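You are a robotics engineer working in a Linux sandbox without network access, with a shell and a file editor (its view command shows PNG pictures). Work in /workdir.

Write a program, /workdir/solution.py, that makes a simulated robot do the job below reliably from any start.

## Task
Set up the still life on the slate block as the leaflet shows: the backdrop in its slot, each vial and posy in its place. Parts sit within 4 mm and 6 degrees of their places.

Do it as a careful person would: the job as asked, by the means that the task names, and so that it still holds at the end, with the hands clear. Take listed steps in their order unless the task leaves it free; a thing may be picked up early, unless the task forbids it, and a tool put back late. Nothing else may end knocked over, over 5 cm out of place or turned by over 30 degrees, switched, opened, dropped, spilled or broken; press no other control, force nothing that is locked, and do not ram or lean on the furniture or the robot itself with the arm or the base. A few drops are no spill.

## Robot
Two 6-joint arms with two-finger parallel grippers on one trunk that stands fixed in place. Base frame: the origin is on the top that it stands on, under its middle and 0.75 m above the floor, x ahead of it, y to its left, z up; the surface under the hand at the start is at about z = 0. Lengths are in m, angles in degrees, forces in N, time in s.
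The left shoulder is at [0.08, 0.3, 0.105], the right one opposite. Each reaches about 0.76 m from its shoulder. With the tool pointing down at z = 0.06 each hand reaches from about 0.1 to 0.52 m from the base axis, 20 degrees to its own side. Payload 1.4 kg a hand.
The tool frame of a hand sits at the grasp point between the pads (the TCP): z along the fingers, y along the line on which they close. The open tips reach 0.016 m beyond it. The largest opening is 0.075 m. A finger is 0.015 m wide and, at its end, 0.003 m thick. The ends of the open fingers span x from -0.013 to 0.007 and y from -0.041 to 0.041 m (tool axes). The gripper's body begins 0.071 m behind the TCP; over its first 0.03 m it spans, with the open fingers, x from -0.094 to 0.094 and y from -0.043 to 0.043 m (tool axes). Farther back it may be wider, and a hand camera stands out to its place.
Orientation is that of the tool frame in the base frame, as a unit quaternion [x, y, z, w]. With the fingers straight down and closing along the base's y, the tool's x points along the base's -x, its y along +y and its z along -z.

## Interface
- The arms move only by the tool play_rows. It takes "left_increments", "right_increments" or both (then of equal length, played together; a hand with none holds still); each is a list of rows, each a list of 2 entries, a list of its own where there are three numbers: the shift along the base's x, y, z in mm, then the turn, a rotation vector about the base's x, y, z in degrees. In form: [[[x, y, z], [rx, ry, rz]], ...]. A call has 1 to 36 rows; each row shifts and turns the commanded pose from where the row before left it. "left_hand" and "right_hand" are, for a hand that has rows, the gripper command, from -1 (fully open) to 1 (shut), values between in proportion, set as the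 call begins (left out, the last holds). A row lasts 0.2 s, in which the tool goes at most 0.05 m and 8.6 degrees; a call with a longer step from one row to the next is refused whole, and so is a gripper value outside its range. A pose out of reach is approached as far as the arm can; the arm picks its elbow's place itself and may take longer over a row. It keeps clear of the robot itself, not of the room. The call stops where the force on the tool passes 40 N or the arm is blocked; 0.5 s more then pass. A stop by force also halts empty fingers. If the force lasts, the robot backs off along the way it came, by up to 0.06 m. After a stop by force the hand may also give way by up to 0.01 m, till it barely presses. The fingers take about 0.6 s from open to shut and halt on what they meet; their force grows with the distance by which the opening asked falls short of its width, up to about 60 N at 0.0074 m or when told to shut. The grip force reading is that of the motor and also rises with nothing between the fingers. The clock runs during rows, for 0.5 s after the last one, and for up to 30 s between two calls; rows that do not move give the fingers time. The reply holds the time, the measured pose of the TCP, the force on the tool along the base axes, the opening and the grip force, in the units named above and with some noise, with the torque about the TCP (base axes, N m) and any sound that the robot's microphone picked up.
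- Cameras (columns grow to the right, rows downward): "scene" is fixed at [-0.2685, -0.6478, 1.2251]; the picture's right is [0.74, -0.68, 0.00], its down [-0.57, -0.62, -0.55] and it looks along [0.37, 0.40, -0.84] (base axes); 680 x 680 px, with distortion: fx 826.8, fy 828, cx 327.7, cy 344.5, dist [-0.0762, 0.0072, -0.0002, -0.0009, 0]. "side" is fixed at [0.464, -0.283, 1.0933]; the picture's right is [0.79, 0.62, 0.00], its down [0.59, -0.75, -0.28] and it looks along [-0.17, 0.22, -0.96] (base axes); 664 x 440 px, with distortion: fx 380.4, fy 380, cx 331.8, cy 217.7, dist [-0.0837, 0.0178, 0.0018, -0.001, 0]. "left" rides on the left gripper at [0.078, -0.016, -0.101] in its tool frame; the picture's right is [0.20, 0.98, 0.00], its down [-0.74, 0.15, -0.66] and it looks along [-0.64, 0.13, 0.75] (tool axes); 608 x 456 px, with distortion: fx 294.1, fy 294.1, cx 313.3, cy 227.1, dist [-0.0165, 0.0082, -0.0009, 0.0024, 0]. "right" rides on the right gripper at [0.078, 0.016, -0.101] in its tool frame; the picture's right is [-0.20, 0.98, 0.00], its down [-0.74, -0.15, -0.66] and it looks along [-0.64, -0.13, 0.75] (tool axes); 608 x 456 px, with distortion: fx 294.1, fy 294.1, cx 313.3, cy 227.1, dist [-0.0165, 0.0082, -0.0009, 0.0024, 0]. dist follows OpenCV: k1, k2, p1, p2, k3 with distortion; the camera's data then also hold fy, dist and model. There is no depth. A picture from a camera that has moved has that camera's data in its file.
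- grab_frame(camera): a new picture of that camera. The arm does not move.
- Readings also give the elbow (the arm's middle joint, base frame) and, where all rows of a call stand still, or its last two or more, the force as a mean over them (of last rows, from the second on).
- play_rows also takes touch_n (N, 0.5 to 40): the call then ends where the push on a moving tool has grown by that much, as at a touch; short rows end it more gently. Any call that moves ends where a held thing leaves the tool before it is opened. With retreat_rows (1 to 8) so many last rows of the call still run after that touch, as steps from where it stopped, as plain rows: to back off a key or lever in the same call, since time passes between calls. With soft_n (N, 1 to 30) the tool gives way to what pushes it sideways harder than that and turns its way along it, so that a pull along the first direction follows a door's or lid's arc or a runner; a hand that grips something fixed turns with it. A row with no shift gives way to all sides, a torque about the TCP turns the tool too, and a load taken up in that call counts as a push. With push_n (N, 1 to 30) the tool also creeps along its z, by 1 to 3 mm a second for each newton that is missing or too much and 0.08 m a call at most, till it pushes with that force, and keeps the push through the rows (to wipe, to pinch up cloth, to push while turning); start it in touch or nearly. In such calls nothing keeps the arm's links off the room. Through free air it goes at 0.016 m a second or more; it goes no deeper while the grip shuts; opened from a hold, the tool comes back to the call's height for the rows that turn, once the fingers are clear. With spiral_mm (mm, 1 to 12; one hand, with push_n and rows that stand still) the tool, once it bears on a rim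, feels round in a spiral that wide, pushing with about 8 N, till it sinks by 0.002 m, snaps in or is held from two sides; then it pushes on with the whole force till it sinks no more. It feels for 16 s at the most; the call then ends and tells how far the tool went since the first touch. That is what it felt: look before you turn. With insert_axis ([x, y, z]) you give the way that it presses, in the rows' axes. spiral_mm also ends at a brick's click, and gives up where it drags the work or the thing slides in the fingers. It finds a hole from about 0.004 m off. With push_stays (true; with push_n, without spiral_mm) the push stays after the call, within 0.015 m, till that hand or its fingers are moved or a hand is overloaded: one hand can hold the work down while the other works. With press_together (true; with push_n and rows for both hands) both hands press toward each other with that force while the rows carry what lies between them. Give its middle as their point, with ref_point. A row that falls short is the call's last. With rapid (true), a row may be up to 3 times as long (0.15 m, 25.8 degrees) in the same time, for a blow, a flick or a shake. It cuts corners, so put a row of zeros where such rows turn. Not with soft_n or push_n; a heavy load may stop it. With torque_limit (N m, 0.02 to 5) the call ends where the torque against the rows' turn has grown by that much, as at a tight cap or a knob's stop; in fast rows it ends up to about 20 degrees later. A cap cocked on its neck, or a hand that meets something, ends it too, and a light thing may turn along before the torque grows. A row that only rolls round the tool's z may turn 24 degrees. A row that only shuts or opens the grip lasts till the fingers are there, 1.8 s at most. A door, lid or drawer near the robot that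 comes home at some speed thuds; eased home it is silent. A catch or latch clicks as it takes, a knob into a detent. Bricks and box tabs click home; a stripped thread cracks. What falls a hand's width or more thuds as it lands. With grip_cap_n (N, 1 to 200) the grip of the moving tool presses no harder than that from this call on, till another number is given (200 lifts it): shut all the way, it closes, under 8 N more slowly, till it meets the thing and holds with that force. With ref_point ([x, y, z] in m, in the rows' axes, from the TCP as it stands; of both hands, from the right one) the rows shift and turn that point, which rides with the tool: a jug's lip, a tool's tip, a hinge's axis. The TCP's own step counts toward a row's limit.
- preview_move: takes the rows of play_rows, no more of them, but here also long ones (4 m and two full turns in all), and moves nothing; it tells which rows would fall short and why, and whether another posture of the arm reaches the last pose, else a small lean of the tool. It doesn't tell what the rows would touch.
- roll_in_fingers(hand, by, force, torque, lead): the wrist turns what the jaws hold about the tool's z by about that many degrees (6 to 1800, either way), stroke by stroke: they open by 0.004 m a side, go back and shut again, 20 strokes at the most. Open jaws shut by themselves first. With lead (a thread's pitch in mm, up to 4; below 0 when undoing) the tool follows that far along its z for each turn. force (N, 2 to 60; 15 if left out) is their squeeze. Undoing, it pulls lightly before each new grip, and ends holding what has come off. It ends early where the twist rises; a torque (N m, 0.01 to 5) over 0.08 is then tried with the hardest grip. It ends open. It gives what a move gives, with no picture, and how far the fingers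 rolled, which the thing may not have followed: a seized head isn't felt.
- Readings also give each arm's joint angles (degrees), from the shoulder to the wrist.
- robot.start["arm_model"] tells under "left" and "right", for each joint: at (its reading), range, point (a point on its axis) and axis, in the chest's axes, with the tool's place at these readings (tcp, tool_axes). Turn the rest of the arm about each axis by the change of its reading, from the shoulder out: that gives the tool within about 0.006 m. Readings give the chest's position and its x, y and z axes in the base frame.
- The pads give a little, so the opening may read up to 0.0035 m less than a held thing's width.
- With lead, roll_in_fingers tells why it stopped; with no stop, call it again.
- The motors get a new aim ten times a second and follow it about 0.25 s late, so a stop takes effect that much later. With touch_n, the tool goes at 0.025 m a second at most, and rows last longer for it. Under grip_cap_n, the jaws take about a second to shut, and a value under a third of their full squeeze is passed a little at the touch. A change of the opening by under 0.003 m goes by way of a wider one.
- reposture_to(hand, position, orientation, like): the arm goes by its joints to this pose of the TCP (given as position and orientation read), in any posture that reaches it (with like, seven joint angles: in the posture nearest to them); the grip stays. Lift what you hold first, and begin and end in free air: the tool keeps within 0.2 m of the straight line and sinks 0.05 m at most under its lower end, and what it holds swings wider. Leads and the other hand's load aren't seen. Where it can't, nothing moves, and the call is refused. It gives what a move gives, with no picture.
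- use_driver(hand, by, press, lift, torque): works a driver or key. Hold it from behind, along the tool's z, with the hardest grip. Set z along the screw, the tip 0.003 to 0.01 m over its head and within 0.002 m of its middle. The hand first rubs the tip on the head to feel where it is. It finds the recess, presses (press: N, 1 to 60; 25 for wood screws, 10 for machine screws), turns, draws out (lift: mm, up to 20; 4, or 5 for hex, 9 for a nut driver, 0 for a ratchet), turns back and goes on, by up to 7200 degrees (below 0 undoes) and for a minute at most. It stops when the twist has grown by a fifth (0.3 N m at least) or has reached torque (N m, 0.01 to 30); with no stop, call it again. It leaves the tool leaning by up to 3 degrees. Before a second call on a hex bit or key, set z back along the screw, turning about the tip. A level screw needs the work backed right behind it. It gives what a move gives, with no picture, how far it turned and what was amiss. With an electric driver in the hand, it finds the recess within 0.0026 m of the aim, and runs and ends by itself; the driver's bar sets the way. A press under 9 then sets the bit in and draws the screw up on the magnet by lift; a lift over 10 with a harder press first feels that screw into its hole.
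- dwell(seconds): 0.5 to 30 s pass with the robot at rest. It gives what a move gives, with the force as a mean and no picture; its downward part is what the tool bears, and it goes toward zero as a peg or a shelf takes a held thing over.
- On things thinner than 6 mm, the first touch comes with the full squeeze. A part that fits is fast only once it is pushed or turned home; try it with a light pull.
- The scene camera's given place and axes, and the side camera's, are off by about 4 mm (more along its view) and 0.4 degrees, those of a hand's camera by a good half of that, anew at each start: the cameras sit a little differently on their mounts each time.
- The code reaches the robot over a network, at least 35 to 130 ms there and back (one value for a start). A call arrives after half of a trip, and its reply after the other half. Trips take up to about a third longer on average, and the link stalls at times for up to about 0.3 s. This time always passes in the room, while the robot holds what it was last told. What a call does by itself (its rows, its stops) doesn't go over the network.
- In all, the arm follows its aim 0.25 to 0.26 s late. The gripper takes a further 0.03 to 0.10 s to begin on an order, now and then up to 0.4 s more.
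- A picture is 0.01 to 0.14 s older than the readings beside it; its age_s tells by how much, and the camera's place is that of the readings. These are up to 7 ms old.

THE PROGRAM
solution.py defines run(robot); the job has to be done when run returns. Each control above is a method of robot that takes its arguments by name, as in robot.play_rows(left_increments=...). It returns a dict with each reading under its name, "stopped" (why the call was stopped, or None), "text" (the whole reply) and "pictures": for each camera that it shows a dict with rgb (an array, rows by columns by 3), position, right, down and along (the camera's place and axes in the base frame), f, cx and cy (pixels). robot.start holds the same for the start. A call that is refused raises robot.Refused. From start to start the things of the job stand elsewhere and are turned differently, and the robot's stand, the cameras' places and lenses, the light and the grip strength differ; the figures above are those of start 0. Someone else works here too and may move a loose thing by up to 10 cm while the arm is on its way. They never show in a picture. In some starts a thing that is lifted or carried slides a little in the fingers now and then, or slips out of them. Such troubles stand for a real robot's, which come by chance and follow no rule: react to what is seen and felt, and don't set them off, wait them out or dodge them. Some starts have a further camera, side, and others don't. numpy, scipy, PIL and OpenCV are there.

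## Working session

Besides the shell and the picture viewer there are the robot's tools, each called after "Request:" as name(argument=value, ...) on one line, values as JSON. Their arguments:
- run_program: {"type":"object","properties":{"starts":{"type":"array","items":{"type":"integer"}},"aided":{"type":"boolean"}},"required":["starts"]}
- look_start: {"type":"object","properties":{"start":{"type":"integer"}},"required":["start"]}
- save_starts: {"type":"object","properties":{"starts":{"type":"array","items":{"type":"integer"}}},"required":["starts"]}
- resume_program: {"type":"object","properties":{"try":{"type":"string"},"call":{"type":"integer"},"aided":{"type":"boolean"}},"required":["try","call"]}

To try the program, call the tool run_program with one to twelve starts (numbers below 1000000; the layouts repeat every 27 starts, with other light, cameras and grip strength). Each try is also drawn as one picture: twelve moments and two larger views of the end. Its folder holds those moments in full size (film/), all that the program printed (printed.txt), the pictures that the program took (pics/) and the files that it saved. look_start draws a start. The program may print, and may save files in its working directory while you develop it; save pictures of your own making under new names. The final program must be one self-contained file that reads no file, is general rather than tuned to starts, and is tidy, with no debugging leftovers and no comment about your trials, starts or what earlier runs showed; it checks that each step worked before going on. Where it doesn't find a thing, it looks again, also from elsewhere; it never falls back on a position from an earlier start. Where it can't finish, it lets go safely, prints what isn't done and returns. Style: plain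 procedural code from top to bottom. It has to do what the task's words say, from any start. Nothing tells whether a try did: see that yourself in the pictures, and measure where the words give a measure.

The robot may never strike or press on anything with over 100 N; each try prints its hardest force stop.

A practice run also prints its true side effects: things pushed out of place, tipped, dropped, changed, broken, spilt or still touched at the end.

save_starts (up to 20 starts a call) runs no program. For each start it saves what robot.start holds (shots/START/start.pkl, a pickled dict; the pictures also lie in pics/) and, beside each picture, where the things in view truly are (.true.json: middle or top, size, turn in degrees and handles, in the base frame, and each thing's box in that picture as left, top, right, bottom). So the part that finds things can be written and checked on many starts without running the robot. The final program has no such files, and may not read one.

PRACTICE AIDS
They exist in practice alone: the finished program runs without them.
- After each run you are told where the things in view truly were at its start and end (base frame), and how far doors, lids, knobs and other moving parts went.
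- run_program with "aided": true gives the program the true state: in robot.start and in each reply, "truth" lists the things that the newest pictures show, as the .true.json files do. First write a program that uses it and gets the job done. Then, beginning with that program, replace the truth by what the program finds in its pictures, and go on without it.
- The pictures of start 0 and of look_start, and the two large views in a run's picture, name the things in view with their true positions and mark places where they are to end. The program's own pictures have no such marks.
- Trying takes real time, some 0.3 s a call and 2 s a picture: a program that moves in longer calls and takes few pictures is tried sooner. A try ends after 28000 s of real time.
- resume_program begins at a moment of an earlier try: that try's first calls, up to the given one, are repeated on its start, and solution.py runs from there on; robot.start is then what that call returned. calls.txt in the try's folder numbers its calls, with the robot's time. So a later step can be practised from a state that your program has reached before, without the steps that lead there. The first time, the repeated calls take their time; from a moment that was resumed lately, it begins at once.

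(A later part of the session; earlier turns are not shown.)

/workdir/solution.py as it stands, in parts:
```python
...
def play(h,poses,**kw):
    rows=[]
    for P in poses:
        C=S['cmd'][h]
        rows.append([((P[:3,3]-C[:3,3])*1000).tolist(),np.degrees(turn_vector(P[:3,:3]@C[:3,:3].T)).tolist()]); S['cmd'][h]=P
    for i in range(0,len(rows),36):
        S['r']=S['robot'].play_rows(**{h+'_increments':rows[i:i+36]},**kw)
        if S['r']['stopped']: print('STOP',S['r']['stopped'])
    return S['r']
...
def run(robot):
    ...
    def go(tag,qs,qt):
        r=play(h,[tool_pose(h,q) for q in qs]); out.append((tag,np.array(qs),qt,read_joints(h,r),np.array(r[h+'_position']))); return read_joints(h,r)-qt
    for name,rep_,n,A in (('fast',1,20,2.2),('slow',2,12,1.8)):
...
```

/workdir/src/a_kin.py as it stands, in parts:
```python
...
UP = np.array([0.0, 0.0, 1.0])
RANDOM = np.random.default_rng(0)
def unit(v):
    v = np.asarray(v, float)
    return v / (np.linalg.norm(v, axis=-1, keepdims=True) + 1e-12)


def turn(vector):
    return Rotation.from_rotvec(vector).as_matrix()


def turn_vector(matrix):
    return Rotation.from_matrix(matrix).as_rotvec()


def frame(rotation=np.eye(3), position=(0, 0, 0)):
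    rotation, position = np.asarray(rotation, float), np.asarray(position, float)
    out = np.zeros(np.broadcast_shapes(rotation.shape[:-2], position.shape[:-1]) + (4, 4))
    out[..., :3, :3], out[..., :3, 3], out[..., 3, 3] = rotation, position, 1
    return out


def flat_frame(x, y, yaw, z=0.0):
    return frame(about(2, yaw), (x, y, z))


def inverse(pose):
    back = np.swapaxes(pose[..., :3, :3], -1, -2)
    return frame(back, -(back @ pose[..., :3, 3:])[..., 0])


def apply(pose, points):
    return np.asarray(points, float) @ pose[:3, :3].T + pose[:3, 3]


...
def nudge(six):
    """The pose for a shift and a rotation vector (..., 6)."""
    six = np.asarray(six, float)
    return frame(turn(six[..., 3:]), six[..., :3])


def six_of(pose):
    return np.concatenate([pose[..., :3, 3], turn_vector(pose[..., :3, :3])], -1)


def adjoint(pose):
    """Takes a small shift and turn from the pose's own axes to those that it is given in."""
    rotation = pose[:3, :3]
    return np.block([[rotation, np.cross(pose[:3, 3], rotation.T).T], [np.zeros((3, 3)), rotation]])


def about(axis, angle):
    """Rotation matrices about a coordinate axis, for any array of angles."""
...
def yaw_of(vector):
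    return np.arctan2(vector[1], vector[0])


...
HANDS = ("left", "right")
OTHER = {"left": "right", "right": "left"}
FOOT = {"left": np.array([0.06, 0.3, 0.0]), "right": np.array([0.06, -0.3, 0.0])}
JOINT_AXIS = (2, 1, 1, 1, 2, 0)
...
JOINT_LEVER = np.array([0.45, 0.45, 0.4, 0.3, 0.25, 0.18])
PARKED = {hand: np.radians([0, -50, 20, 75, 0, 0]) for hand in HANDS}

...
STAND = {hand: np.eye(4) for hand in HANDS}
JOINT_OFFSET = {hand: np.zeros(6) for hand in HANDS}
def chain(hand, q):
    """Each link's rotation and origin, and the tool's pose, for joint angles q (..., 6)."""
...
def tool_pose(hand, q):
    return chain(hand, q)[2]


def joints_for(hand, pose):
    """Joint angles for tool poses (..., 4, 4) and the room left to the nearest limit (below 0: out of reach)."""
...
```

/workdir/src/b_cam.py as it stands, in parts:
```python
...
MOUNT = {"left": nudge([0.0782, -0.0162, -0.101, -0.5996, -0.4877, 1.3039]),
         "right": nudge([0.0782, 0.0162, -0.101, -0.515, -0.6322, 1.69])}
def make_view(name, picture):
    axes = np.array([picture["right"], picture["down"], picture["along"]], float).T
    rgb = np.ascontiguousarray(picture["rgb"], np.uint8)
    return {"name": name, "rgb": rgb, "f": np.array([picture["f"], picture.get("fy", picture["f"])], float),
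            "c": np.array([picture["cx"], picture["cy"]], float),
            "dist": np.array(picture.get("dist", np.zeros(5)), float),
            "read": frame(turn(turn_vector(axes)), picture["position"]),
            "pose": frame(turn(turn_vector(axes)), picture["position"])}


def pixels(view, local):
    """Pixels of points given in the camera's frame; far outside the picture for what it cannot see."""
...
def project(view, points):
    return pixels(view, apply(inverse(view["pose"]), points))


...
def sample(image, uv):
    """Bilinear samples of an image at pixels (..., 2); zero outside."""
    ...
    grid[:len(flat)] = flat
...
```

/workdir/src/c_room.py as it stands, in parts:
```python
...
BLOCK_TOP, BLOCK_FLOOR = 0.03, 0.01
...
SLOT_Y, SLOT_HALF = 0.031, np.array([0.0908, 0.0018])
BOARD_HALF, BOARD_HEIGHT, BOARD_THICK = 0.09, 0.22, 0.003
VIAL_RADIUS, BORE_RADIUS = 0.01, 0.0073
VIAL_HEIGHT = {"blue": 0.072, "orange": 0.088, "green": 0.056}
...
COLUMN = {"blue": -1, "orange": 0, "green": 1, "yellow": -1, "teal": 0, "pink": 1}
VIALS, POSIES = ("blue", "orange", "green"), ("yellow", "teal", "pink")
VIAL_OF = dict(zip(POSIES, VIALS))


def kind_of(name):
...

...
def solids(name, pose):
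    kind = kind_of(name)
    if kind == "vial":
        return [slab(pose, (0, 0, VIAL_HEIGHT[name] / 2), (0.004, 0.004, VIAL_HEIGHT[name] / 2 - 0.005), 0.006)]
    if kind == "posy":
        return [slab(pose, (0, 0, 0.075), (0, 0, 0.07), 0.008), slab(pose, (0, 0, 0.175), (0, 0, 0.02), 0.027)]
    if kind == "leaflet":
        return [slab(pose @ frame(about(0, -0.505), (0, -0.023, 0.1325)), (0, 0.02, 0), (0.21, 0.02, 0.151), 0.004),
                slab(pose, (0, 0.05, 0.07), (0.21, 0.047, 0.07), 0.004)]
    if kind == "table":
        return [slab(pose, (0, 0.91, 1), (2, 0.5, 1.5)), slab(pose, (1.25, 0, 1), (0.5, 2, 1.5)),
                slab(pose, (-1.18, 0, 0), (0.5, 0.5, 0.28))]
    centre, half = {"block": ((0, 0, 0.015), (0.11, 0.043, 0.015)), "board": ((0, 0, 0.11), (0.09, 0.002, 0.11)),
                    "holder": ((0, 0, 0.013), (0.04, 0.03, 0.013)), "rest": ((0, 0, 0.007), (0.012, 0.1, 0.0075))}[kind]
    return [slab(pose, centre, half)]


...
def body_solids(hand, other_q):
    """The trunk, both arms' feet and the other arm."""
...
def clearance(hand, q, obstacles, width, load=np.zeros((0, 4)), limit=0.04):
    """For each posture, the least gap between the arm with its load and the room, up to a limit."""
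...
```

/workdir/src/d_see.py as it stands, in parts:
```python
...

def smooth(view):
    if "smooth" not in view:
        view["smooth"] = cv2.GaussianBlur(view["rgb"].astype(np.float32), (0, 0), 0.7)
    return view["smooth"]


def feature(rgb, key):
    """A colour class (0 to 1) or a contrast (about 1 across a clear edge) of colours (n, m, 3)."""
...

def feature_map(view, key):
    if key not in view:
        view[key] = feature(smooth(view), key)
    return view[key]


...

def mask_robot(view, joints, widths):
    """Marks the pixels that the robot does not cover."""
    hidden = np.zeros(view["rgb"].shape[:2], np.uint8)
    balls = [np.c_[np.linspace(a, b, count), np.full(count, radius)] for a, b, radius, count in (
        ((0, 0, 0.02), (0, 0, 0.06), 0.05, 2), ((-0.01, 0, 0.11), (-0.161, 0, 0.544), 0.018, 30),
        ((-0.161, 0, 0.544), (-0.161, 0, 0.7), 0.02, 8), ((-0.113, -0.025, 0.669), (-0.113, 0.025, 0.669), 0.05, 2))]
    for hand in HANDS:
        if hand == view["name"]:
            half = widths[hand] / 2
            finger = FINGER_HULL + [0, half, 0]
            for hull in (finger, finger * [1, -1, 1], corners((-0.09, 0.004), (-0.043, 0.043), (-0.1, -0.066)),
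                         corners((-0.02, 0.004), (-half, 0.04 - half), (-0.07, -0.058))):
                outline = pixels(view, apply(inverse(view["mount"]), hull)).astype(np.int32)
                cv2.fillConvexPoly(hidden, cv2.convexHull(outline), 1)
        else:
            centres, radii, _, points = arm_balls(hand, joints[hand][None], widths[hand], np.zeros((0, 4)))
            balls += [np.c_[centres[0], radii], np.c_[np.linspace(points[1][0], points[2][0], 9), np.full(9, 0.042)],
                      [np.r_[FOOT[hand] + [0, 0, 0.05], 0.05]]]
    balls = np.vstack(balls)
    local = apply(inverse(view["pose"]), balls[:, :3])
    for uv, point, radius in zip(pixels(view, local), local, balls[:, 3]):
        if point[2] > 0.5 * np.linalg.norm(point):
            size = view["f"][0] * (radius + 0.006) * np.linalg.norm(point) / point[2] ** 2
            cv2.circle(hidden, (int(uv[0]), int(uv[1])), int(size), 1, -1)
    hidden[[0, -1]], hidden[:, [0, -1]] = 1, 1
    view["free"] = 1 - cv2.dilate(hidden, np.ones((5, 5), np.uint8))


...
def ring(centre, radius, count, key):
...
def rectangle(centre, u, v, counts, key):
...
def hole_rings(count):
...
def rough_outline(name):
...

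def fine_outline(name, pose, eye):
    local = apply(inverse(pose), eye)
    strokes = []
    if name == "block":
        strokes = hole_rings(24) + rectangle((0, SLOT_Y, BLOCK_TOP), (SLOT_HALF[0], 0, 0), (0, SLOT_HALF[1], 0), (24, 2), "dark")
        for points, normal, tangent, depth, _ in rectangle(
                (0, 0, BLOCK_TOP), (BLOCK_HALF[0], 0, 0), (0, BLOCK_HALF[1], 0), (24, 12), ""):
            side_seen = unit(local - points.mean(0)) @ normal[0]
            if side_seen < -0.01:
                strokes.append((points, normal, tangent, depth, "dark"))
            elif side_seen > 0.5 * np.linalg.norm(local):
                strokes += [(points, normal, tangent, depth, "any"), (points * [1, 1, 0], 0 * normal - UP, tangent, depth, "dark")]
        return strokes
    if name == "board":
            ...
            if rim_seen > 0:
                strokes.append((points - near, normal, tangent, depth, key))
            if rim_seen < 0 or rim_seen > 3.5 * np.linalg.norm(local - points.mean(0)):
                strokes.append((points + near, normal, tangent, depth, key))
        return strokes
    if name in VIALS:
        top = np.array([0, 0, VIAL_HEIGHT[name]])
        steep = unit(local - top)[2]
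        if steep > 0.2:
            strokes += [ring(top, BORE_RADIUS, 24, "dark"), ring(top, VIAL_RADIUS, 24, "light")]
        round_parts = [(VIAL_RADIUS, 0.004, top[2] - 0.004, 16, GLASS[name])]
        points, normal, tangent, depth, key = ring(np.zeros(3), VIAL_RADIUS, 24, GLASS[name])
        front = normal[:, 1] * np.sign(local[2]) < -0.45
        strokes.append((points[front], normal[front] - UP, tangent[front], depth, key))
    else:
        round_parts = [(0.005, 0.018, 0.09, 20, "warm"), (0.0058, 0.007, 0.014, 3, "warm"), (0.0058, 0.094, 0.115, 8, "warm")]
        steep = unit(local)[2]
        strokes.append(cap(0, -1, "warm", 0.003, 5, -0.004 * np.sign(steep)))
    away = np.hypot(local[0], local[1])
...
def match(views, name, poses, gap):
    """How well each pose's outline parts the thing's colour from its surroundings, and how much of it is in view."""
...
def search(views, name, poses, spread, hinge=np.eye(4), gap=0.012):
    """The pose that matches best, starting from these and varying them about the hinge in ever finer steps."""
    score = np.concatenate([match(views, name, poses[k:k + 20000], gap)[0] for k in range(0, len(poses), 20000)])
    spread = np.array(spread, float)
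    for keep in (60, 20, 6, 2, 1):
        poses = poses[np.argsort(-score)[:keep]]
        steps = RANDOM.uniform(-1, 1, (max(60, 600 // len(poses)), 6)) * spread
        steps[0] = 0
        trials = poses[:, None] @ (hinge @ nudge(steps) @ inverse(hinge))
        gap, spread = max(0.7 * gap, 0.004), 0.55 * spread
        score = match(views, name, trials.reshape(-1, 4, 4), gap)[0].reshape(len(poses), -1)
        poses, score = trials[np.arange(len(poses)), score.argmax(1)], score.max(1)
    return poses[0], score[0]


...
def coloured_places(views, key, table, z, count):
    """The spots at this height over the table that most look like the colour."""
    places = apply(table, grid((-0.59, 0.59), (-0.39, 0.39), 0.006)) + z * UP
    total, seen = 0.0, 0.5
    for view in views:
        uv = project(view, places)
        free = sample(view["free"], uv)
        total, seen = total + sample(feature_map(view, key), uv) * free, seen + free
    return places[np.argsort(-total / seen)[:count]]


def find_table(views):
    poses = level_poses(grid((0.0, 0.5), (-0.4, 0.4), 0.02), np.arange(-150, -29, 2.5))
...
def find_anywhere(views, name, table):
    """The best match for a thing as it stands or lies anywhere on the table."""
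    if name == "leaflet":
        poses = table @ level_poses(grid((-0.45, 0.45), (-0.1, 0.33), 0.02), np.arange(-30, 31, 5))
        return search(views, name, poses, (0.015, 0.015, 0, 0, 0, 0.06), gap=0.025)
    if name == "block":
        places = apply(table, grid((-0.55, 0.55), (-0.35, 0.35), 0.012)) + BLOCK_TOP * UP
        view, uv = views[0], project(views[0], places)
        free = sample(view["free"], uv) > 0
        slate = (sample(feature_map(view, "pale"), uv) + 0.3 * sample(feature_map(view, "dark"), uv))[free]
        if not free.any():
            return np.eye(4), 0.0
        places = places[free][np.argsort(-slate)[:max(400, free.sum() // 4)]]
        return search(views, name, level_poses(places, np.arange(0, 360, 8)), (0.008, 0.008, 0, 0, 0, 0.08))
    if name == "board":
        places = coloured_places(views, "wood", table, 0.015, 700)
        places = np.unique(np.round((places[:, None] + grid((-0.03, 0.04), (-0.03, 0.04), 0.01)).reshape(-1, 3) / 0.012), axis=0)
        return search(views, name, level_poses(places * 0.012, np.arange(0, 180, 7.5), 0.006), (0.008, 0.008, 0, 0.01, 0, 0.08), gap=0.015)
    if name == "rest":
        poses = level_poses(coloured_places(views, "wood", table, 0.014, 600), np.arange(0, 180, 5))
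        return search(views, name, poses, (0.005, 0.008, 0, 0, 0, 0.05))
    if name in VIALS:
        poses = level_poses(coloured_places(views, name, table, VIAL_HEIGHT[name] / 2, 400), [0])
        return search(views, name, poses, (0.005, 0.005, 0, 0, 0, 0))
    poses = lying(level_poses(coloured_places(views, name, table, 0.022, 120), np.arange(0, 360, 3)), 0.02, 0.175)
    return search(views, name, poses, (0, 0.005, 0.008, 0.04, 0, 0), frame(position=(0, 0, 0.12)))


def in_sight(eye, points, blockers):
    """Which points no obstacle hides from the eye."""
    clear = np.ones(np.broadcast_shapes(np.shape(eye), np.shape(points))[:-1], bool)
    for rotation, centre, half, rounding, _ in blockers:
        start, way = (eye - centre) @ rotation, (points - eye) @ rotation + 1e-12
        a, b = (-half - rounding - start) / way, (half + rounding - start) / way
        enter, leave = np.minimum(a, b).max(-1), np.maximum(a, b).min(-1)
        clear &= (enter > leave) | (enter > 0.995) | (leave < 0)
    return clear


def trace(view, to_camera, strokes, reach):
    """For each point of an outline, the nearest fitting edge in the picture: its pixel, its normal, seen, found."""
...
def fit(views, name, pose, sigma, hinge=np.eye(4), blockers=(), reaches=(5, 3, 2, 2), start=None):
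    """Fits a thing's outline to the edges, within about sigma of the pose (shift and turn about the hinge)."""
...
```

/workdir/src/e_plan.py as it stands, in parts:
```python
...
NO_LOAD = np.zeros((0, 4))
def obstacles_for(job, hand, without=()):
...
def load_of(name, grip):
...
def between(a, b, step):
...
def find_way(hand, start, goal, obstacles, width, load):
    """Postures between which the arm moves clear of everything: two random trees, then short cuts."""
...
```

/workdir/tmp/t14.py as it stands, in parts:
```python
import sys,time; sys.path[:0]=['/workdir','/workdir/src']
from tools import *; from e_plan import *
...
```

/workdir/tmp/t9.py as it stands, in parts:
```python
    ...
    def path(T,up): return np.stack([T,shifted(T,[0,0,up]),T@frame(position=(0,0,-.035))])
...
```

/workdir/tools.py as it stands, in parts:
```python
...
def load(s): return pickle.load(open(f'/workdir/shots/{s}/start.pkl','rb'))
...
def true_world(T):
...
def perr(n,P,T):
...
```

```bash
cd /workdir
cat > src/f_move.py <<'E'
from e_plan import *
# ---------------------------------------------------------------- moving

STICTION = np.radians([0.4, 1.0, 0.8, 0.7, 0.6, 0.5])
STILL = [[0.0, 0.0, 0.0], [0.0, 0.0, 0.0]]


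def check(condition, trouble):
    if not condition:
        raise RuntimeError(trouble)


def joint_error(hand, q, trend, values):
    """How far the joints are from their readings: offset, play after the last motion, and sag."""
    rotations, points, tool = chain(hand, q)
    middle = apply(tool, (-0.03, 0, -0.09))
    lever = np.array([np.cross(UP, middle - points[k]) @ rotations[k][:, JOINT_AXIS[k]] for k in range(6)])
    return values[..., 0:6] + values[..., 6:12] * trend + values[..., 12:18] * lever


def motor_angles(hand, pose):
    return joints_for(hand, STAND[hand] @ pose)[0]


def motor_pose(hand, angles):
    return inverse(STAND[hand]) @ tool_pose(hand, angles)


def arm_values(job, hand):
    return job["value"][job["index"][hand]]


def tool_of(job, hand):
    return tool_pose(hand, job["q"][hand])


def take_readings(job, reply):
    job["reply"] = reply
    for hand in HANDS:
        job["read"][hand] = frame(Rotation.from_quat(reply[hand + "_orientation"]).as_matrix(), reply[hand + "_position"])
        angles = motor_angles(hand, job["read"][hand])
        job["q"][hand] = angles + joint_error(hand, angles, job["trend"][hand], arm_values(job, hand))
        job["width"][hand] = reply[hand + "_width"]


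def send(job, hand, aims, **options):
    """Plays the rows that lead the commanded pose through these poses; tells why they were stopped, if so."""
    rows, before = [], job["aim"][hand]
    for aim in aims:
        shift, spin = 1000 * (aim - before)[:3, 3], np.degrees(turn_vector(aim[:3, :3] @ before[:3, :3].T))
        count = int(max(np.linalg.norm(shift) / 48, np.linalg.norm(spin) / 8.4)) + 1
        rows, before = rows + [[(shift / count).tolist(), (spin / count).tolist()]] * count, aim
    job["aim"][hand] = before
    for chunk in np.array_split(np.array(rows), -(-len(rows) // 36)):
        take_readings(job, job["robot"].play_rows(**{hand + "_increments": chunk.tolist()}, **options))
        if job["reply"]["stopped"] or "push_n" in options:
            job["aim"][hand] = job["read"][hand]
            break
    return job["reply"]["stopped"]


def follow(job, hand, postures, **options):
    """Goes through postures, one a row, aiming ahead by what the joints' friction holds back."""
    aims, before, trend = [], job["q"][hand], job["trend"][hand]
    for q in postures:
        trend, before = np.clip(trend + (q - before) / 0.004, -1, 1), q
        angles = q - joint_error(hand, q, trend, arm_values(job, hand))
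        aims.append(angles + 0.8 * STICTION * trend)
    job["trend"][hand] = trend
    return send(job, hand, motor_pose(hand, aims + [aims[-1], angles]), **options)


def paced(hand, way, step):
    """Postures along a way, about a step of the tool apart, easing in and out."""
    line = np.vstack([between(a, b, 0.003) for a, b in zip(way, way[1:])])
    moves = six_of(inverse(tool_pose(hand, line[:-1])) @ tool_pose(hand, line[1:]))
    length = np.r_[0, np.cumsum(np.max([np.linalg.norm(moves[:, :3], axis=1), 0.33 * np.linalg.norm(moves[:, 3:], axis=1),
                                        0.25 * abs(np.diff(line, axis=0)).max(1)], 0) + 1e-9)]
    count = int(length[-1] / step) + 3
    steps = np.minimum(np.minimum(np.arange(count) + 1.0, count - 0.4 - np.arange(count)), 2.5)
    return np.array([np.interp(np.cumsum(steps) / steps.sum() * length[-1], length, angles) for angles in line.T]).T


def travel(job, hand, goal):
    """Brings the arm, with what it holds, to a posture by a way that is clear."""
    name, grip = job["held"].get(hand, (None, None))
    way = find_way(hand, job["q"][hand], goal, obstacles_for(job, hand, [name]), job["width"][hand],
                   load_of(name, grip) if name else NO_LOAD)
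    check(way is not None, f"the {hand} arm has no clear way")
    stopped = follow(job, hand, paced(hand, way, 0.03 if name else 0.04))
    carry_along(job, hand)
    check(not stopped, f"the {hand} arm was stopped: {stopped}")


def blend(a, b, count):
    share = np.arange(1, count + 1)[:, None] / count
    return frame(turn(share * turn_vector(b[:3, :3] @ a[:3, :3].T)) @ a[:3, :3], a[:3, 3] + share * (b - a)[:3, 3])


def glide(job, hand, pose, step=0.008, **options):
    """Moves the tool straight to a pose."""
    now = tool_of(job, hand)
    move = six_of(inverse(now) @ pose)
    count = int(max(np.linalg.norm(move[:3]), 0.2 * np.linalg.norm(move[3:])) / step) + 1
    stopped = follow(job, hand, joints_for(hand, blend(now, pose, count))[0], **options)
    carry_along(job, hand)
    return stopped


def settle(job, hand, pose, tolerance=0.0015, sway=1.6):
    """Frees the joints from their friction by a fading sway about the pose, until the tool rests there."""
    q = joints_for(hand, pose)[0]
    job["trend"][hand] = np.zeros(6)
    angles = q - joint_error(hand, q, 0, arm_values(job, hand))
    for _ in range(3):
        sizes = np.arange(sway, 0.25, -0.16)
        sizes = np.r_[np.repeat(sizes * (-1) ** np.arange(len(sizes))[::-1], 2), 0]
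        send(job, hand, motor_pose(hand, angles + np.outer(sizes, STICTION * [1, 1, -1, 1, 1, 1])))
        job["aim"][hand], sway = job["read"][hand], min(sway, 1.3)
        miss = six_of(inverse(pose) @ tool_of(job, hand))
        if np.linalg.norm(miss * [1, 1, 1, 0.08, 0.08, 0.08]) < tolerance:
            break
    carry_along(job, hand)


def carry_along(job, hand):
    if hand in job["held"]:
        name, grip = job["held"][hand]
        job["world"][name] = tool_of(job, hand) @ inverse(grip)
        job["spots"].pop(name, None)


def set_fingers(job, hand, width, rows=2, **options):
    send(job, hand, [job["aim"][hand]] * rows, **{hand + "_hand": float(np.clip(1 - width / 0.0375, -1, 1))}, **options)
    return job["width"][hand]


def park(job, hand):
    if abs(job["q"][hand] - PARKED[hand]).max() > 0.1:
        travel(job, hand, PARKED[hand])


def lift_clear(job, hand):
    """Raises a hand straight up, leaning it outward only as far as the wrist needs, and draws it in."""
    way, start = [job["q"][hand]], tool_of(job, hand)
    leans = turn(np.outer(np.arange(0, 1.2, 0.02), about(2, way[0][0]) @ [0, -1, 0])) @ start[:3, :3]
    for z in np.arange(start[2, 3] + 0.02, 0.32, 0.02):
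        q, room = joints_for(hand, frame(leans, np.r_[start[:2, 3], z]))
        if room.max() > 0.02:
            way.append(q[np.argmax(room > 0.02)])
    check(not follow(job, hand, paced(hand, way + [np.r_[way[-1][0], LOOKOUT[1:]]], 0.03)), f"the {hand} arm can't rise")
E
cat > src/g_map.py <<'E'
from d_see import *
from f_move import *
# ---------------------------------------------------------------- one estimate of arms, cameras and things

# What is unknown of an arm: its joints' offsets, play and sag, its camera's mount and its foot.
ARM_DOUBT = np.r_[np.radians([0.6, 0.6, 0.6, 2, 2, 2]), np.radians([0.15, 0.06, 0.06, 0.06, 0.08, 0.08]),
                  [1e-6, 0.015, 0.015, 0.02, 0.02, 0.02], [0.0025] * 3, [0.004] * 3, [0.003] * 3, [0.007] * 3]
FIXED_CAMERA_DOUBT = np.array([0.004, 0.004, 0.007, 0.007, 0.007, 0.007])
HAND_VIEW_DOUBT = np.array([0.0004] * 3 + [0.0015] * 3)
STANDING_DOUBT = {"block": (0.01, 0.01, 1e-5, 1e-5, 1e-5, 0.06), "board": (0.01, 0.01, 0.0005, 0.02, 0.002, 0.08),
                  "vial": (0.01, 0.01, 0.0003, 0.002, 0.002, 1e-5), "posy": (0.001, 0.01, 0.01, 0.05, 0.015, 1e-5)}


def new_unknowns(job, doubt):
    doubt, first = np.array(doubt, float), len(job["value"])
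    job["value"], job["doubt"] = np.r_[job["value"], 0 * doubt], np.r_[job["doubt"], doubt]
    job["spread"] = block_diag(job["spread"], np.diag(doubt ** 2))
    return first + np.arange(len(doubt))


def middle_of(name):
    return UP * {"board": BOARD_HEIGHT / 2, "block": BLOCK_TOP, "posy": 0.08}.get(kind_of(name), VIAL_HEIGHT.get(name, 0) / 2)


def expect(job, name, pose, doubt=None, hinge=None):
    """From now on the thing is taken to rest near this pose, within the doubt (shift and turn about the hinge)."""
    job["world"][name] = pose
    job["spots"][name] = {"pose": pose, "hinge": frame(position=middle_of(name)) if hinge is None else hinge,
                          "index": new_unknowns(job, STANDING_DOUBT[kind_of(name)] if doubt is None else doubt)}


def spot_pose(job, spot):
    return spot["pose"] @ spot["hinge"] @ nudge(job["value"][spot["index"]]) @ inverse(spot["hinge"])


def camera_pose(view, values):
    name = view["name"]
    if name not in HANDS:
        return view["read"] @ nudge(values)
    foot = frame(position=FOOT[name])
    tool = motor_pose(name, view["angles"] + joint_error(name, view["angles"], view["trend"], values))
    return foot @ nudge(values[..., 24:30]) @ inverse(foot) @ tool @ view["mount"] @ nudge(values[..., 18:24] + values[..., 30:])


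def take_view(job, name, picture=None):
    view = make_view(name, picture or job["robot"].grab_frame(camera=name)["pictures"][name])
    view["index"] = job["index"][name]
    if name in HANDS:
        view["index"] = np.r_[view["index"], new_unknowns(job, HAND_VIEW_DOUBT)]
        view["angles"], view["trend"] = motor_angles(name, view["read"] @ inverse(MOUNT[name])), job["trend"][name]
        view["mount"] = MOUNT[name]
    values = job["value"][view["index"]]
    view["pose"] = camera_pose(view, values)
    view["slopes"] = six_of(inverse(view["pose"]) @ camera_pose(view, values + 1e-6 * np.eye(len(values)))).T / 1e-6
    mask_robot(view, job["q"], job["width"], MOUNT[name] @ nudge(values[18:24]) if name in HANDS else None)
    for old in job["views"][:-24]:
        old["maps"].clear()
    job["views"] = job["views"][-24:] + [view]
    return view


def slopes_of(view, spot, seen):
    """How a thing's pose before a camera changes with the unknowns, and which these are."""
    return np.hstack([adjoint(spot["hinge"]), -adjoint(inverse(seen)) @ view["slopes"]]), np.r_[spot["index"], view["index"]]


def blockers_for(job, name):
    return [solid for other, pose in job["world"].items() if other not in (name, "table", "unseen") for solid in solids(other, pose)]


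def sight(job, view, name):
    """Looks for a thing where it is expected: 1 if it is there (and noted), -1 if not, 0 if the view can't tell."""
    spot, pose, blockers = job["spots"][name], job["world"][name], blockers_for(job, name)
    slopes, index = slopes_of(view, spot, inverse(view["pose"]) @ pose)
    spread = slopes @ job["spread"][np.ix_(index, index)] @ slopes.T + np.diag([0.0005] * 3 + [0.003] * 3) ** 2
    local = apply(inverse(view["pose"]) @ pose, middle_of(name))
    if local[2] < 0.3 * np.linalg.norm(local) or match([view], name, pose[None], 0.004)[1][0] < 0.1:
        return 0
    starts = [pose]
    if np.sqrt(np.trace(spread[:3, :3])) * view["f"][0] / local[2] > 2:
        starts.append(search([view], name, pose[None], 2 * np.linalg.cholesky(spread), gap=0.008)[0])
    found = max((fit(view, name, pose, 4 * spread, blockers, start) for start in starts), key=lambda f: f["hits"] * f["share"])
    job.setdefault("log", []).append((name, view, found))  # DEV
    if found["visible"] < (50 if name in ("block", "board") else 18):
        return 0
    if found["share"] < 0.55:
        return -1 if found["share"] < 0.4 else 0
    seen = inverse(view["pose"]) @ found["pose"]
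    depth = np.r_[local @ seen[:3, :3] * (0.04 if name in COLUMN else 0.003), 0, 0, 0]
    flaws = adjoint(frame(position=middle_of(name))) * ([0.15 * local[2] / view["f"][0]] * 3 + [0.004 if name in COLUMN else 0.001] * 3)
    noise = np.outer(depth, depth) + flaws @ flaws.T
    weight = found["information"] @ np.linalg.inv(np.eye(6) + noise @ found["information"])
    job["sightings"].append({"view": view, "spot": spot, "seen": seen, "weight": weight, "rest": found["rest"], "trust": 1.0})
    job["sightings"][-1]["name"] = name  # DEV
    return 1


def adjust(job):
    """Solves for all unknowns so that they best explain all sightings; those that don't agree lose their trust."""
    value = job["value"]
    for round_ in range(4):
        matrix, pull = np.diag(job["doubt"] ** -2), value / job["doubt"] ** 2
        for note in job["sightings"]:
            view, spot = note["view"], note["spot"]
            if "slopes" not in note:
                note["slopes"], note["index"] = slopes_of(view, spot, note["seen"])
            miss = six_of(inverse(view["pose"] @ note["seen"]) @ spot_pose(job, spot)) + note["rest"]
            if round_:
                note["trust"] = 1 / (1 + miss @ note["weight"] @ miss / 16)
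            weighted = note["trust"] * note["slopes"].T @ note["weight"]
            matrix[np.ix_(note["index"], note["index"])] += weighted @ note["slopes"]
            pull[note["index"]] += weighted @ miss
        value -= np.linalg.solve(matrix, pull)
        for view in {id(view): view for view in job["views"] + [note["view"] for note in job["sightings"]]}.values():
            view["pose"] = camera_pose(view, value[view["index"]])
    job["spread"] = np.linalg.inv(matrix)
    job["world"].update({name: spot_pose(job, spot) for name, spot in job["spots"].items()})
    for hand in HANDS:
        foot = frame(position=FOOT[hand])
        STAND[hand] = foot @ nudge(arm_values(job, hand)[24:30]) @ inverse(foot)
        JOINT_OFFSET[hand] = arm_values(job, hand)[:6]
    take_readings(job, job["reply"])


def look(job, camera, names=None):
    """Takes a picture and tells for each thing whether it is where it is expected."""
    view = take_view(job, camera)
    verdicts = {name: sight(job, view, name) for name in names or job["spots"]}
    adjust(job)
    for note in job["sightings"]:
        for name in verdicts:
            if note["view"] is view and note["spot"] is job["spots"][name] and note["trust"] < 0.12:
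                verdicts[name] = -1
    return verdicts


def find(job, name, views):
    """Searches the views for a thing anywhere on the table; it counts as found once its outline fits."""
    old = {key: dict(job[key]) for key in ("world", "spots")}
    for pose, doubt in candidates(views, name, job["world"]["table"]):
        count = len(job["sightings"])
        expect(job, name, pose, doubt)
        verdicts = [sight(job, view, name) for view in views]
        if verdicts.count(1) >= max(2, verdicts.count(-1) + 1):
            adjust(job)
            return True
        del job["sightings"][count:]
    job.update(old)
    return False


def viewpoints(job, hand, name, points, near, far):
    """Postures from which a hand's camera sees these points: the postures, the eyes and the share in sight."""
    count, middle = 8000, np.mean(points, 0)
    along = unit(RANDOM.normal(size=(count, 3)))
    along[:, 2] = -abs(along[:, 2])
    right = unit(np.cross(RANDOM.normal(size=(count, 3)), along))
    eyes = middle - along * RANDOM.uniform(near, far, (count, 1))
    axes = np.stack([right, np.cross(along, right), along], -1) @ about(1, RANDOM.uniform(-0.3, 0.3, count)) @ about(0, -0.38)
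    q, room = joints_for(hand, frame(axes, eyes) @ inverse(MOUNT[hand]))
    q, eyes = q[room > 0.06][:1200], eyes[room > 0.06][:1200]
    if len(q):
        clear = clearance(hand, q, obstacles_for(job, hand), job["width"][hand]) > 0.03
        q, eyes = q[clear], eyes[clear]
    return q, eyes, in_sight(eyes[:, None], points, blockers_for(job, name) + body_solids(hand, job["q"][OTHER[hand]])).mean(1)


def outline_points(job, name):
    points = np.vstack([stroke_[0] for stroke_ in rough_outline(name)])
    return apply(job["world"][name], points[points[:, 2] < (0.125 if name in POSIES else 1)])


def survey(job):
    """Finds the table and all things from high up, looking again from elsewhere for those not seen at first."""
    for camera in job["fixed"]:
        take_view(job, camera, job["robot"].start["pictures"][camera])
    for hand in HANDS:
        lift_clear(job, hand)
    for hand, inward in zip(HANDS, (-1, 1)):
        set_fingers(job, hand, 0.03, 1)
        for angle in (1.2, 0.6, 0.0):
            travel(job, hand, LOOKOUT + inward * np.array([angle, 0, 0, 0, 0, 1.7]))
            for camera in [hand] + job["fixed"] * (angle > 1):
                take_view(job, camera)
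    job["world"]["unseen"] = np.eye(4)
    for _ in range(6):
        if find_all(job):
            del job["world"]["unseen"]
            return
        look_around(job)
    check(False, "not found: " + ", ".join(name for name in THINGS if name not in job["world"]))


def find_all(job):
    world, views = job["world"], job["views"]
    fixed = [view for view in views if view["name"] not in HANDS]
    world["table"] = find_table(views)[0]
    if "block" not in world and not (find(job, "block", fixed) and anchor(job, views) or find(job, "block", views)):
        return False
    world["table"] = find_table(views)[0]
    for name in ("leaflet", "rest"):
        world[name] = find_anywhere(views, name, world["table"])[0]
    for name in THINGS:
        if name not in world and find(job, name, views) and name == "board":
            world["holder"] = flat_frame(*world["board"][:2, 3], yaw_of(world["board"][:3, 0]))
    return all(name in world for name in THINGS)


def anchor(job, views):
    for view in views:
        if view["name"] in HANDS and sight(job, view, "block") > 0:
            adjust(job)
    return True


def look_around(job, near=None):
    """More pictures of the table, or of the part of it near a point, with both hands and the fixed cameras."""
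    for hand in 2 * [hand for hand in HANDS if hand not in job["held"]]:
        point = FOOT[hand] + RANDOM.uniform((0.1, -0.3, 0), (0.5, 0.3, 0)) if near is None else (near + RANDOM.normal(0, 0.05, 3)) * [1, 1, 0]
        q, eyes, share = viewpoints(job, hand, None, [point + 0.04 * UP], 0.3, 0.6)
        if len(q):
            travel(job, hand, q[np.argmax(share + unit(eyes - point)[:, 2])])
            look(job, hand)
    for camera in job["fixed"]:
        look(job, camera)


def calibrate(job):
    """Views the block and the board from very different postures, which shows how each arm is off."""
    for hand in HANDS:
        used = [job["q"][hand]]
        for name in ("block", "board", "block", "block", "orange", "block", "teal", "block", "block"):
            for near, far in ((0.2, 0.33), (0.3, 0.5)):
                q, _, share = viewpoints(job, hand, name, outline_points(job, name), near + 0.06 * (name == "board"), far)
                q = q[share > 0.7]
                if len(q) > 15:
                    apart = np.linalg.norm((q[:, None] - np.array(used)) * [1, 1, 1, 1, 1, 0.6], axis=2)
                    used.append(q[np.argmax(apart.min(1) - 0.25 * apart[:, -1])])
                    travel(job, hand, used[-1])
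                    look(job, hand)
                    break
        park(job, hand)
    for name in ("table", "leaflet", "rest"):
        job["world"][name] = search(job["views"], name, job["world"][name][None], np.diag([0.02, 0.02, 0, 0, 0, 0.05]))[0]
    job["world"]["holder"] = flat_frame(*job["world"]["board"][:2, 3], yaw_of(job["world"]["board"][:3, 0]))


def begin(robot):
    job = {"robot": robot, "fixed": [name for name in robot.start["pictures"] if name not in HANDS],
           "value": np.zeros(0), "doubt": np.zeros(0), "spread": np.zeros((0, 0)), "index": {},
           "views": [], "sightings": [], "spots": {}, "world": {}, "held": {}, "done": set(),
           "read": {}, "q": {}, "width": {}, "trend": {hand: np.zeros(6) for hand in HANDS}}
    for hand in HANDS:
        STAND[hand], JOINT_OFFSET[hand] = np.eye(4), np.zeros(6)
        job["index"][hand] = new_unknowns(job, ARM_DOUBT)
    for camera in job["fixed"]:
        job["index"][camera] = new_unknowns(job, FIXED_CAMERA_DOUBT)
    take_readings(job, robot.start)
    job["aim"] = dict(job["read"])
    return job
E
python - <<'E'
def sub(f,*pairs):
    s=open('/workdir/src/'+f).read()
    for a,b in pairs:
        assert a in s,(f,a); s=s.replace(a,b)
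    open('/workdir/src/'+f,'w').write(s)
open('/workdir/ed.py','w').write('''def sub(f,*pairs):
    s=open('/workdir/src/'+f).read()
    for a,b in pairs:
        assert s.count(a)>=1,(f,a); s=s.replace(a,b)
    open('/workdir/src/'+f,'w').write(s)
def fn(f,name,text):
    s=open('/workdir/src/'+f).read()+'\\n\\n'
    i=s.index('\\ndef '+name+'(')+1; j=s.index('\\n\\n\\n',i)+3
    s=s[:i]+(text.strip('\\n')+'\\n\\n\\n' if text.strip() else '')+s[j:]
    open('/workdir/src/'+f,'w').write(s.rstrip('\\n')+'\\n')
''')
import sys; sys.path.insert(0,'/workdir')
from ed import *
sub('a_kin.py',("np.radians([0, -50, 20, 75, 0, 0]) for hand in HANDS}","np.radians([0, -35, 8, 70, 0, 0]) for hand in HANDS}\nLOOKOUT = np.radians([0, -25, -5, 80, 0, 0])"))
sub('b_cam.py',('''    rgb = np.ascontiguousarray(picture["rgb"], np.uint8)
    return {"name": name, "rgb": rgb, "f"''','''    maps = {"rgb": cv2.GaussianBlur(np.ascontiguousarray(picture["rgb"], np.float32), (0, 0), 0.7)}
    return {"name": name, "maps": maps, "f"'''))
sub('c_room.py',('VIAL_OF = dict(zip(POSIES, VIALS))\n','VIAL_OF = dict(zip(POSIES, VIALS))\nTHINGS = ("block", "board") + VIALS + POSIES\n'),
 ('''    centre, half = {"block"''','''    centre, half = {"unseen": ((1, 0, 0), (1, 2, 0.24)),
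                    "block"'''))
fn('d_see.py','smooth','')
fn('d_see.py','feature_map','''def feature_map(view, key):
    if key not in view["maps"]:
        view["maps"][key] = feature(view["maps"]["rgb"], key)
    return view["maps"][key]''')
sub('d_see.py',('smooth(view)','view["maps"]["rgb"]'),('view["free"]','view["maps"]["free"]'),
 ('def mask_robot(view, joints, widths):','def mask_robot(view, joints, widths, mount):'),('inverse(view["mount"])','inverse(mount)'),
 ('''    spread = np.array(spread, float)
''',''),("6)) * spread\n","6)) @ spread.T\n"),
 ("(-half - rounding - start) / way, (half + rounding - start) / way","(-half - rounding - 0.002 - start) / way, (half + rounding + 0.002 - start) / way"),
 ("def fine_outline(name, pose, eye):\n    local = apply(inverse(pose), eye)\n","def fine_outline(name, pose, view):\n    eye = view[\"pose\"][:3, 3]\n    local = apply(inverse(pose), eye)\n    pixel = np.linalg.norm(local) / view[\"f\"][0]\n"),
 ('''        strokes = hole_rings(24) + rectangle((0, SLOT_Y, BLOCK_TOP), (SLOT_HALF[0], 0, 0), (0, SLOT_HALF[1], 0), (24, 2), "dark")
''','''        slot = max(SLOT_HALF[1], 1.1 * pixel / max(unit(local[1:])[1], 0.3))
        strokes = hole_rings(24) + rectangle((0, SLOT_Y, BLOCK_TOP), (SLOT_HALF[0], 0, 0), (0, slot, 0), (24, 2), "dark")
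'''),
 ("        if steep > 0.2:\n            strokes += [ring(top, BORE_RADIUS, 24, \"dark\"), ring(top, VIAL_RADIUS, 24, \"light\")]\n",
  "        for points, normal, tangent, depth, key in (ring(top, BORE_RADIUS, 24, \"dark\"), ring(top, VIAL_RADIUS, 24, \"light\")):\n            wide = (VIAL_RADIUS - BORE_RADIUS) * steep > 2.5 * pixel * np.hypot(normal[:, 1], steep * normal[:, 0]) + 0.0005\n            strokes.append((points[wide], normal[wide], tangent[wide], depth, key))\n"))
import re
s=open('/workdir/src/d_see.py').read()
s=re.sub(r'(return search\(.*), \(((?:[0-9.]+, ){5}[0-9.]+)\)',r'\1, np.diag([\2])',s)
s=s.replace('''        view, uv = views[0], project(views[0], places)
        free = sample(view["maps"]["free"], uv) > 0
        slate = (sample(feature_map(view, "pale"), uv) + 0.3 * sample(feature_map(view, "dark"), uv))[free]
        if not free.any():
            return np.eye(4), 0.0
        places = places[free][np.argsort(-slate)[:max(400, free.sum() // 4)]]
''','''        total, seen = 0.0, 0.5
        for view in views:
            uv = project(view, places)
            free = sample(view["maps"]["free"], uv) > 0
            slate = sample(feature_map(view, "pale"), uv) + 0.3 * sample(feature_map(view, "dark"), uv)
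            if free.any():
                total, seen = total + np.clip(slate - np.median(slate[free]), 0, 1.5) * free, seen + free
        places = places[np.argsort(-total / seen)[:900]]
''')
s=s.replace('def in_sight(','''def candidates(views, name, table):
    return [(find_anywhere(views, name, table)[0], None)]


def in_sight(''')
open('/workdir/src/d_see.py','w').write(s)
fn('d_see.py','fit','''def fit(view, name, pose, spread, blockers, start):
    """Fits a thing's outline to the edges in a view, from a start and within the spread about its expected pose."""
    x, prior = six_of(inverse(pose) @ start), np.linalg.inv(spread)
    to_camera = inverse(view["pose"]) @ pose
    for reach in (6, 3, 2, 2):
        now = pose @ nudge(x)
        points, uv, across, seen, found = trace(view, to_camera @ nudge(x), fine_outline(name, now, view), reach)
        seen &= in_sight(view["pose"][:3, 3], apply(now, points), blockers)
        points, uv, across = points[found & seen], uv[found & seen], across[found & seen]
        varied = to_camera @ nudge(x + 1e-6 * np.eye(7, 6))
        misses = ((pixels(view, points @ np.swapaxes(varied[:, :3, :3], 1, 2) + varied[:, None, :3, 3]) - uv) * across).sum(-1)
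        miss, slopes = misses[6], (misses[:6] - misses[6]).T / 1e-6
        for softness in (0.6, 0.4, 0.3, 0.25, 0.25):
            weight = 1.5 / (1 + (miss / (softness * reach)) ** 2)
            information = slopes.T @ (slopes * weight[:, None])
            step = np.linalg.solve(information + prior, slopes.T @ (weight * miss) + prior @ x)
            x, miss = x - step, miss - slopes @ step
    hits, own = int((abs(miss) < 0.9).sum()), block_diag(turn(x[3:]), turn(x[3:] / 2))
    return {"pose": pose @ nudge(x), "hits": hits, "visible": int(seen.sum()), "share": hits / max(seen.sum(), 1),
            "information": own.T @ information @ own,
            "rest": own.T @ np.linalg.solve(information + 0.1 * prior, slopes.T @ (weight * miss))}''')
E
cat > build.py <<'E'
import glob,re,sys
parts=[]
for f in sorted(glob.glob('/workdir/src/[a-z]_*.py')):
    s=re.sub(r'^from [a-z]_\w+ import \*\n','',open(f).read(),flags=re.M)
    if len(sys.argv)==1: s=re.sub(r'^.*# DEV\n','',s,flags=re.M)
    parts.append(s.strip('\n'))
for f in sys.argv[1:]: parts.append(open(f).read())
open('/workdir/solution.py','w').write('\n\n\n'.join(parts)+'\n')
compile(open('/workdir/solution.py').read(),'solution.py','exec')
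E
cat > dev.py <<'E'
import pickle, time, os, traceback
np.set_printoptions(precision=2,suppress=True,linewidth=190)
DEV={'calls':0,'n':0}
def log(*a):
    with open('dev.txt','a') as f: print('[%d %.0fs cpu%.0f]'%(DEV['calls'],DEV.get('clock',0),time.process_time()),*a,file=f)
class Wrap:
    def __init__(s,r): s.r=r; s.start=r.start; s.Refused=r.Refused
    def __getattr__(s,k):
        def f(**kw):
            out=getattr(s.r,k)(**kw); DEV['calls']+=1; DEV['clock']=out.get('clock',DEV.get('clock',0))
            if out.get('truth'): DEV['truth']=out['truth']
            with open('calls.pkl','ab') as g: pickle.dump((DEV['calls'],k,kw,{a:b for a,b in out.items() if a!='pictures'}),g)
            if out.get('stopped'): log('STOPPED',out['stopped'])
            return out
        return f
_make_view=make_view
def make_view(name,picture):
    v=_make_view(name,picture); DEV['n']+=1; os.makedirs('v',exist_ok=True)
    v['file']='v/%03d_%s.png'%(DEV['n'],name); v['call']=DEV['calls']; v['dir']=os.getcwd()
    cv2.imwrite(v['file'],np.asarray(picture['rgb'],np.uint8)[...,::-1]); return v
_mask=mask_robot
def mask_robot(view,joints,widths,mount):
    view['robot']=(dict(joints),dict(widths),mount); _mask(view,joints,widths,mount); DEV.setdefault('views',[]).append(view)
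def save(job,tag):
    maps=[(v,v['maps']) for v in DEV['views']]
    for v,_ in maps: v['maps']={}
    pickle.dump(({k:x for k,x in job.items() if k!='robot'},STAND,JOINT_OFFSET,DEV),open('job_%03d_%s.pkl'%(DEV['calls'],tag),'wb'))
    for v,m in maps: v['maps']=m
    log('saved',tag)
def revive(v):
    v['maps']={'rgb':cv2.GaussianBlur(cv2.imread(v['dir']+'/'+v['file'])[...,::-1].astype(np.float32),(0,0),0.7)}; _mask(v,*v['robot'])
def restore(robot,path):
    job,a,b,c=pickle.load(open(path,'rb')); STAND.update(a); JOINT_OFFSET.update(b); DEV.update(c); job['robot']=robot
    for v in job['views']: revive(v)
    if robot: take_readings(job,{k:v for k,v in robot.start.items() if k!='pictures'}) if 'left_position' in robot.start else None
    return job
_sight=sight
def sight(job,view,name):
    n=len(job.get('log',[])); r=_sight(job,view,name)
    if len(job.get('log',[]))>n:
        f=job['log'][-1][2]; f['verdict']=r
        with open('sight.txt','a') as g: print(DEV['calls'],view['file'],name,r,f['hits'],f['visible'],file=g)
    return r
E
cat > tmp/x1.py <<'E'
def run(robot):
    job=begin(Wrap(robot))
    try:
        survey(job); save(job,'survey'); calibrate(job)
    except Exception: print(traceback.format_exc()[-600:])
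    save(job,'end')
E
cat > tmp/t15.py <<'E'
# dry run on start pictures only
import sys,os; sys.path[:0]=['/workdir']
from tools import load,true_world,perr,mont
exec(open('/workdir/solution.py').read())
os.makedirs('/workdir/tmp/dry',exist_ok=True); os.chdir('/workdir/tmp/dry')
class R: Refused=KeyError
for s in map(int,sys.argv[1:]):
    r=R(); r.start=load(s); job=begin(Wrap(r)); W=true_world(s); t=time.time()
    for c in r.start['pictures']: take_view(job,c,r.start['pictures'][c])
    print(s,find_all(job),' '.join('%s %d/%d'%(n,*perr(n,job['world'][n],W[n])) for n in W if n in job['world']),'%.1fs'%(time.time()-t))
    print('   ',' '.join('%s/%s:%d/%d'%(n[:3],v['name'][:2],f['hits'],f['visible']) for n,v,f in job['log']))
E
python build.py dev.py tmp/x1.py && OMP_NUM_THREADS=1 python tmp/t15.py 2 3 11 16 20 23
```

```text
Traceback (most recent call last):
  File "/workdir/tmp/t15.py", line 9, in <module>
    for c in r.start['pictures']: take_view(job,c,r.start['pictures'][c])
                                  ~~~~~~~~~^^^^^^^^^^^^^^^^^^^^^^^^^^^^^^
  File "<string>", line 1147, in take_view
  File "<string>", line 1377, in mask_robot
  File "<string>", line 392, in mask_robot
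KeyError: 'rgb'
```

```bash
cd /workdir && sed -i 's/view\["rgb"\].shape/view["maps"]["rgb"].shape/' src/d_see.py && python build.py dev.py tmp/x1.py && OMP_NUM_THREADS=1 python tmp/t15.py 2 3 11 16 20 23
```

```text
2 False block 2/0 board 7/0 green 1/0 pink 3/1 blue 1/0 yellow 2/0 orange 1/0 holder 6/1 rest 6/1 leaflet 7/0 4.6s
    blo/sc:147/154 blo/si:163/164 boa/sc:50/70 boa/le:27/48 boa/si:132/137 blu/sc:35/41 blu/si:37/41 ora/sc:29/30 ora/si:38/41 gre/sc:20/21 gre/si:37/41 yel/sc:14/23 yel/ri:44/67 yel/si:66/67 tea/si:67/67 pin/sc:40/56 pin/si:63/67
3 False block 1/0 board 1/0 green 2/0 pink 2/0 blue 2/0 yellow 5/0 orange 3/0 holder 1/0 leaflet 4/0 rest 6/0 4.2s
    blo/sc:70/72 blo/si:150/160 boa/sc:121/140 boa/le:35/42 boa/si:131/151 blu/sc:41/41 blu/si:36/41 ora/sc:41/41 ora/si:38/41 gre/sc:41/41 gre/ri:39/41 gre/si:19/41 yel/sc:49/67 yel/ri:15/15 yel/si:66/67 tea/sc:5/5 tea/si:67/67 pin/sc:51/67 pin/si:66/67
11 False block 2/0 board 1/0 green 2/0 pink 2/1 yellow 2/1 orange 2/0 teal 10/1 holder 3/0 rest 6/0 5.0s
    blo/sc:160/160 blo/si:159/160 boa/sc:156/160 boa/le:10/31 boa/si:134/155 blu/sc:4/4 blu/si:35/41 ora/sc:39/41 ora/le:21/21 ora/si:37/41 gre/sc:40/41 gre/ri:0/25 gre/si:37/41 yel/sc:47/67 yel/ri:19/25 yel/si:46/67 tea/sc:56/67 tea/ri:36/37 tea/si:53/67 pin/sc:49/67 pin/ri:16/16 pin/si:45/67
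16 True block 3/0 board 3/0 green 2/0 pink 2/0 blue 2/0 yellow 1/0 orange 2/0 teal 3/1 holder 2/0 rest 2/0 leaflet 8/0 4.6s
    blo/sc:149/184 blo/si:158/164 boa/sc:40/48 boa/le:71/98 boa/si:64/80 blu/sc:41/41 blu/si:36/41 ora/sc:41/41 ora/si:37/41 gre/sc:41/41 gre/le:17/19 gre/si:38/41 yel/sc:32/47 yel/ri:0/0 yel/si:21/27 tea/sc:54/67 tea/ri:37/50 pin/sc:48/67 pin/ri:41/55 pin/si:0/0
20 True block 5/0 board 6/0 green 6/0 pink 4/0 blue 5/0 yellow 4/0 orange 6/0 teal 4/0 holder 6/0 rest 5/0 leaflet 5/0 4.6s
    blo/sc:216/220 blo/si:160/160 boa/sc:110/133 boa/le:22/34 boa/si:138/160 blu/sc:41/41 blu/si:38/41 ora/sc:41/41 ora/si:35/41 gre/sc:40/41 gre/si:24/41 yel/sc:58/67 yel/ri:14/24 yel/si:62/67 tea/sc:55/67 tea/si:54/67 pin/sc:58/67 pin/si:56/67
23 True block 4/0 board 3/0 green 5/0 pink 2/0 blue 3/0 yellow 2/0 orange 5/0 teal 4/1 rest 0/1 holder 4/0 leaflet 4/0 4.4s
    blo/sc:160/160 blo/si:159/160 boa/sc:140/160 boa/le:53/69 boa/si:140/160 blu/sc:41/41 blu/si:35/41 ora/sc:40/41 ora/si:38/41 gre/sc:41/41 gre/le:31/31 gre/si:38/41 yel/sc:40/67 yel/ri:46/59 yel/si:0/0 tea/sc:45/67 tea/ri:19/23 tea/si:21/22 pin/sc:47/67 pin/ri:43/56
```

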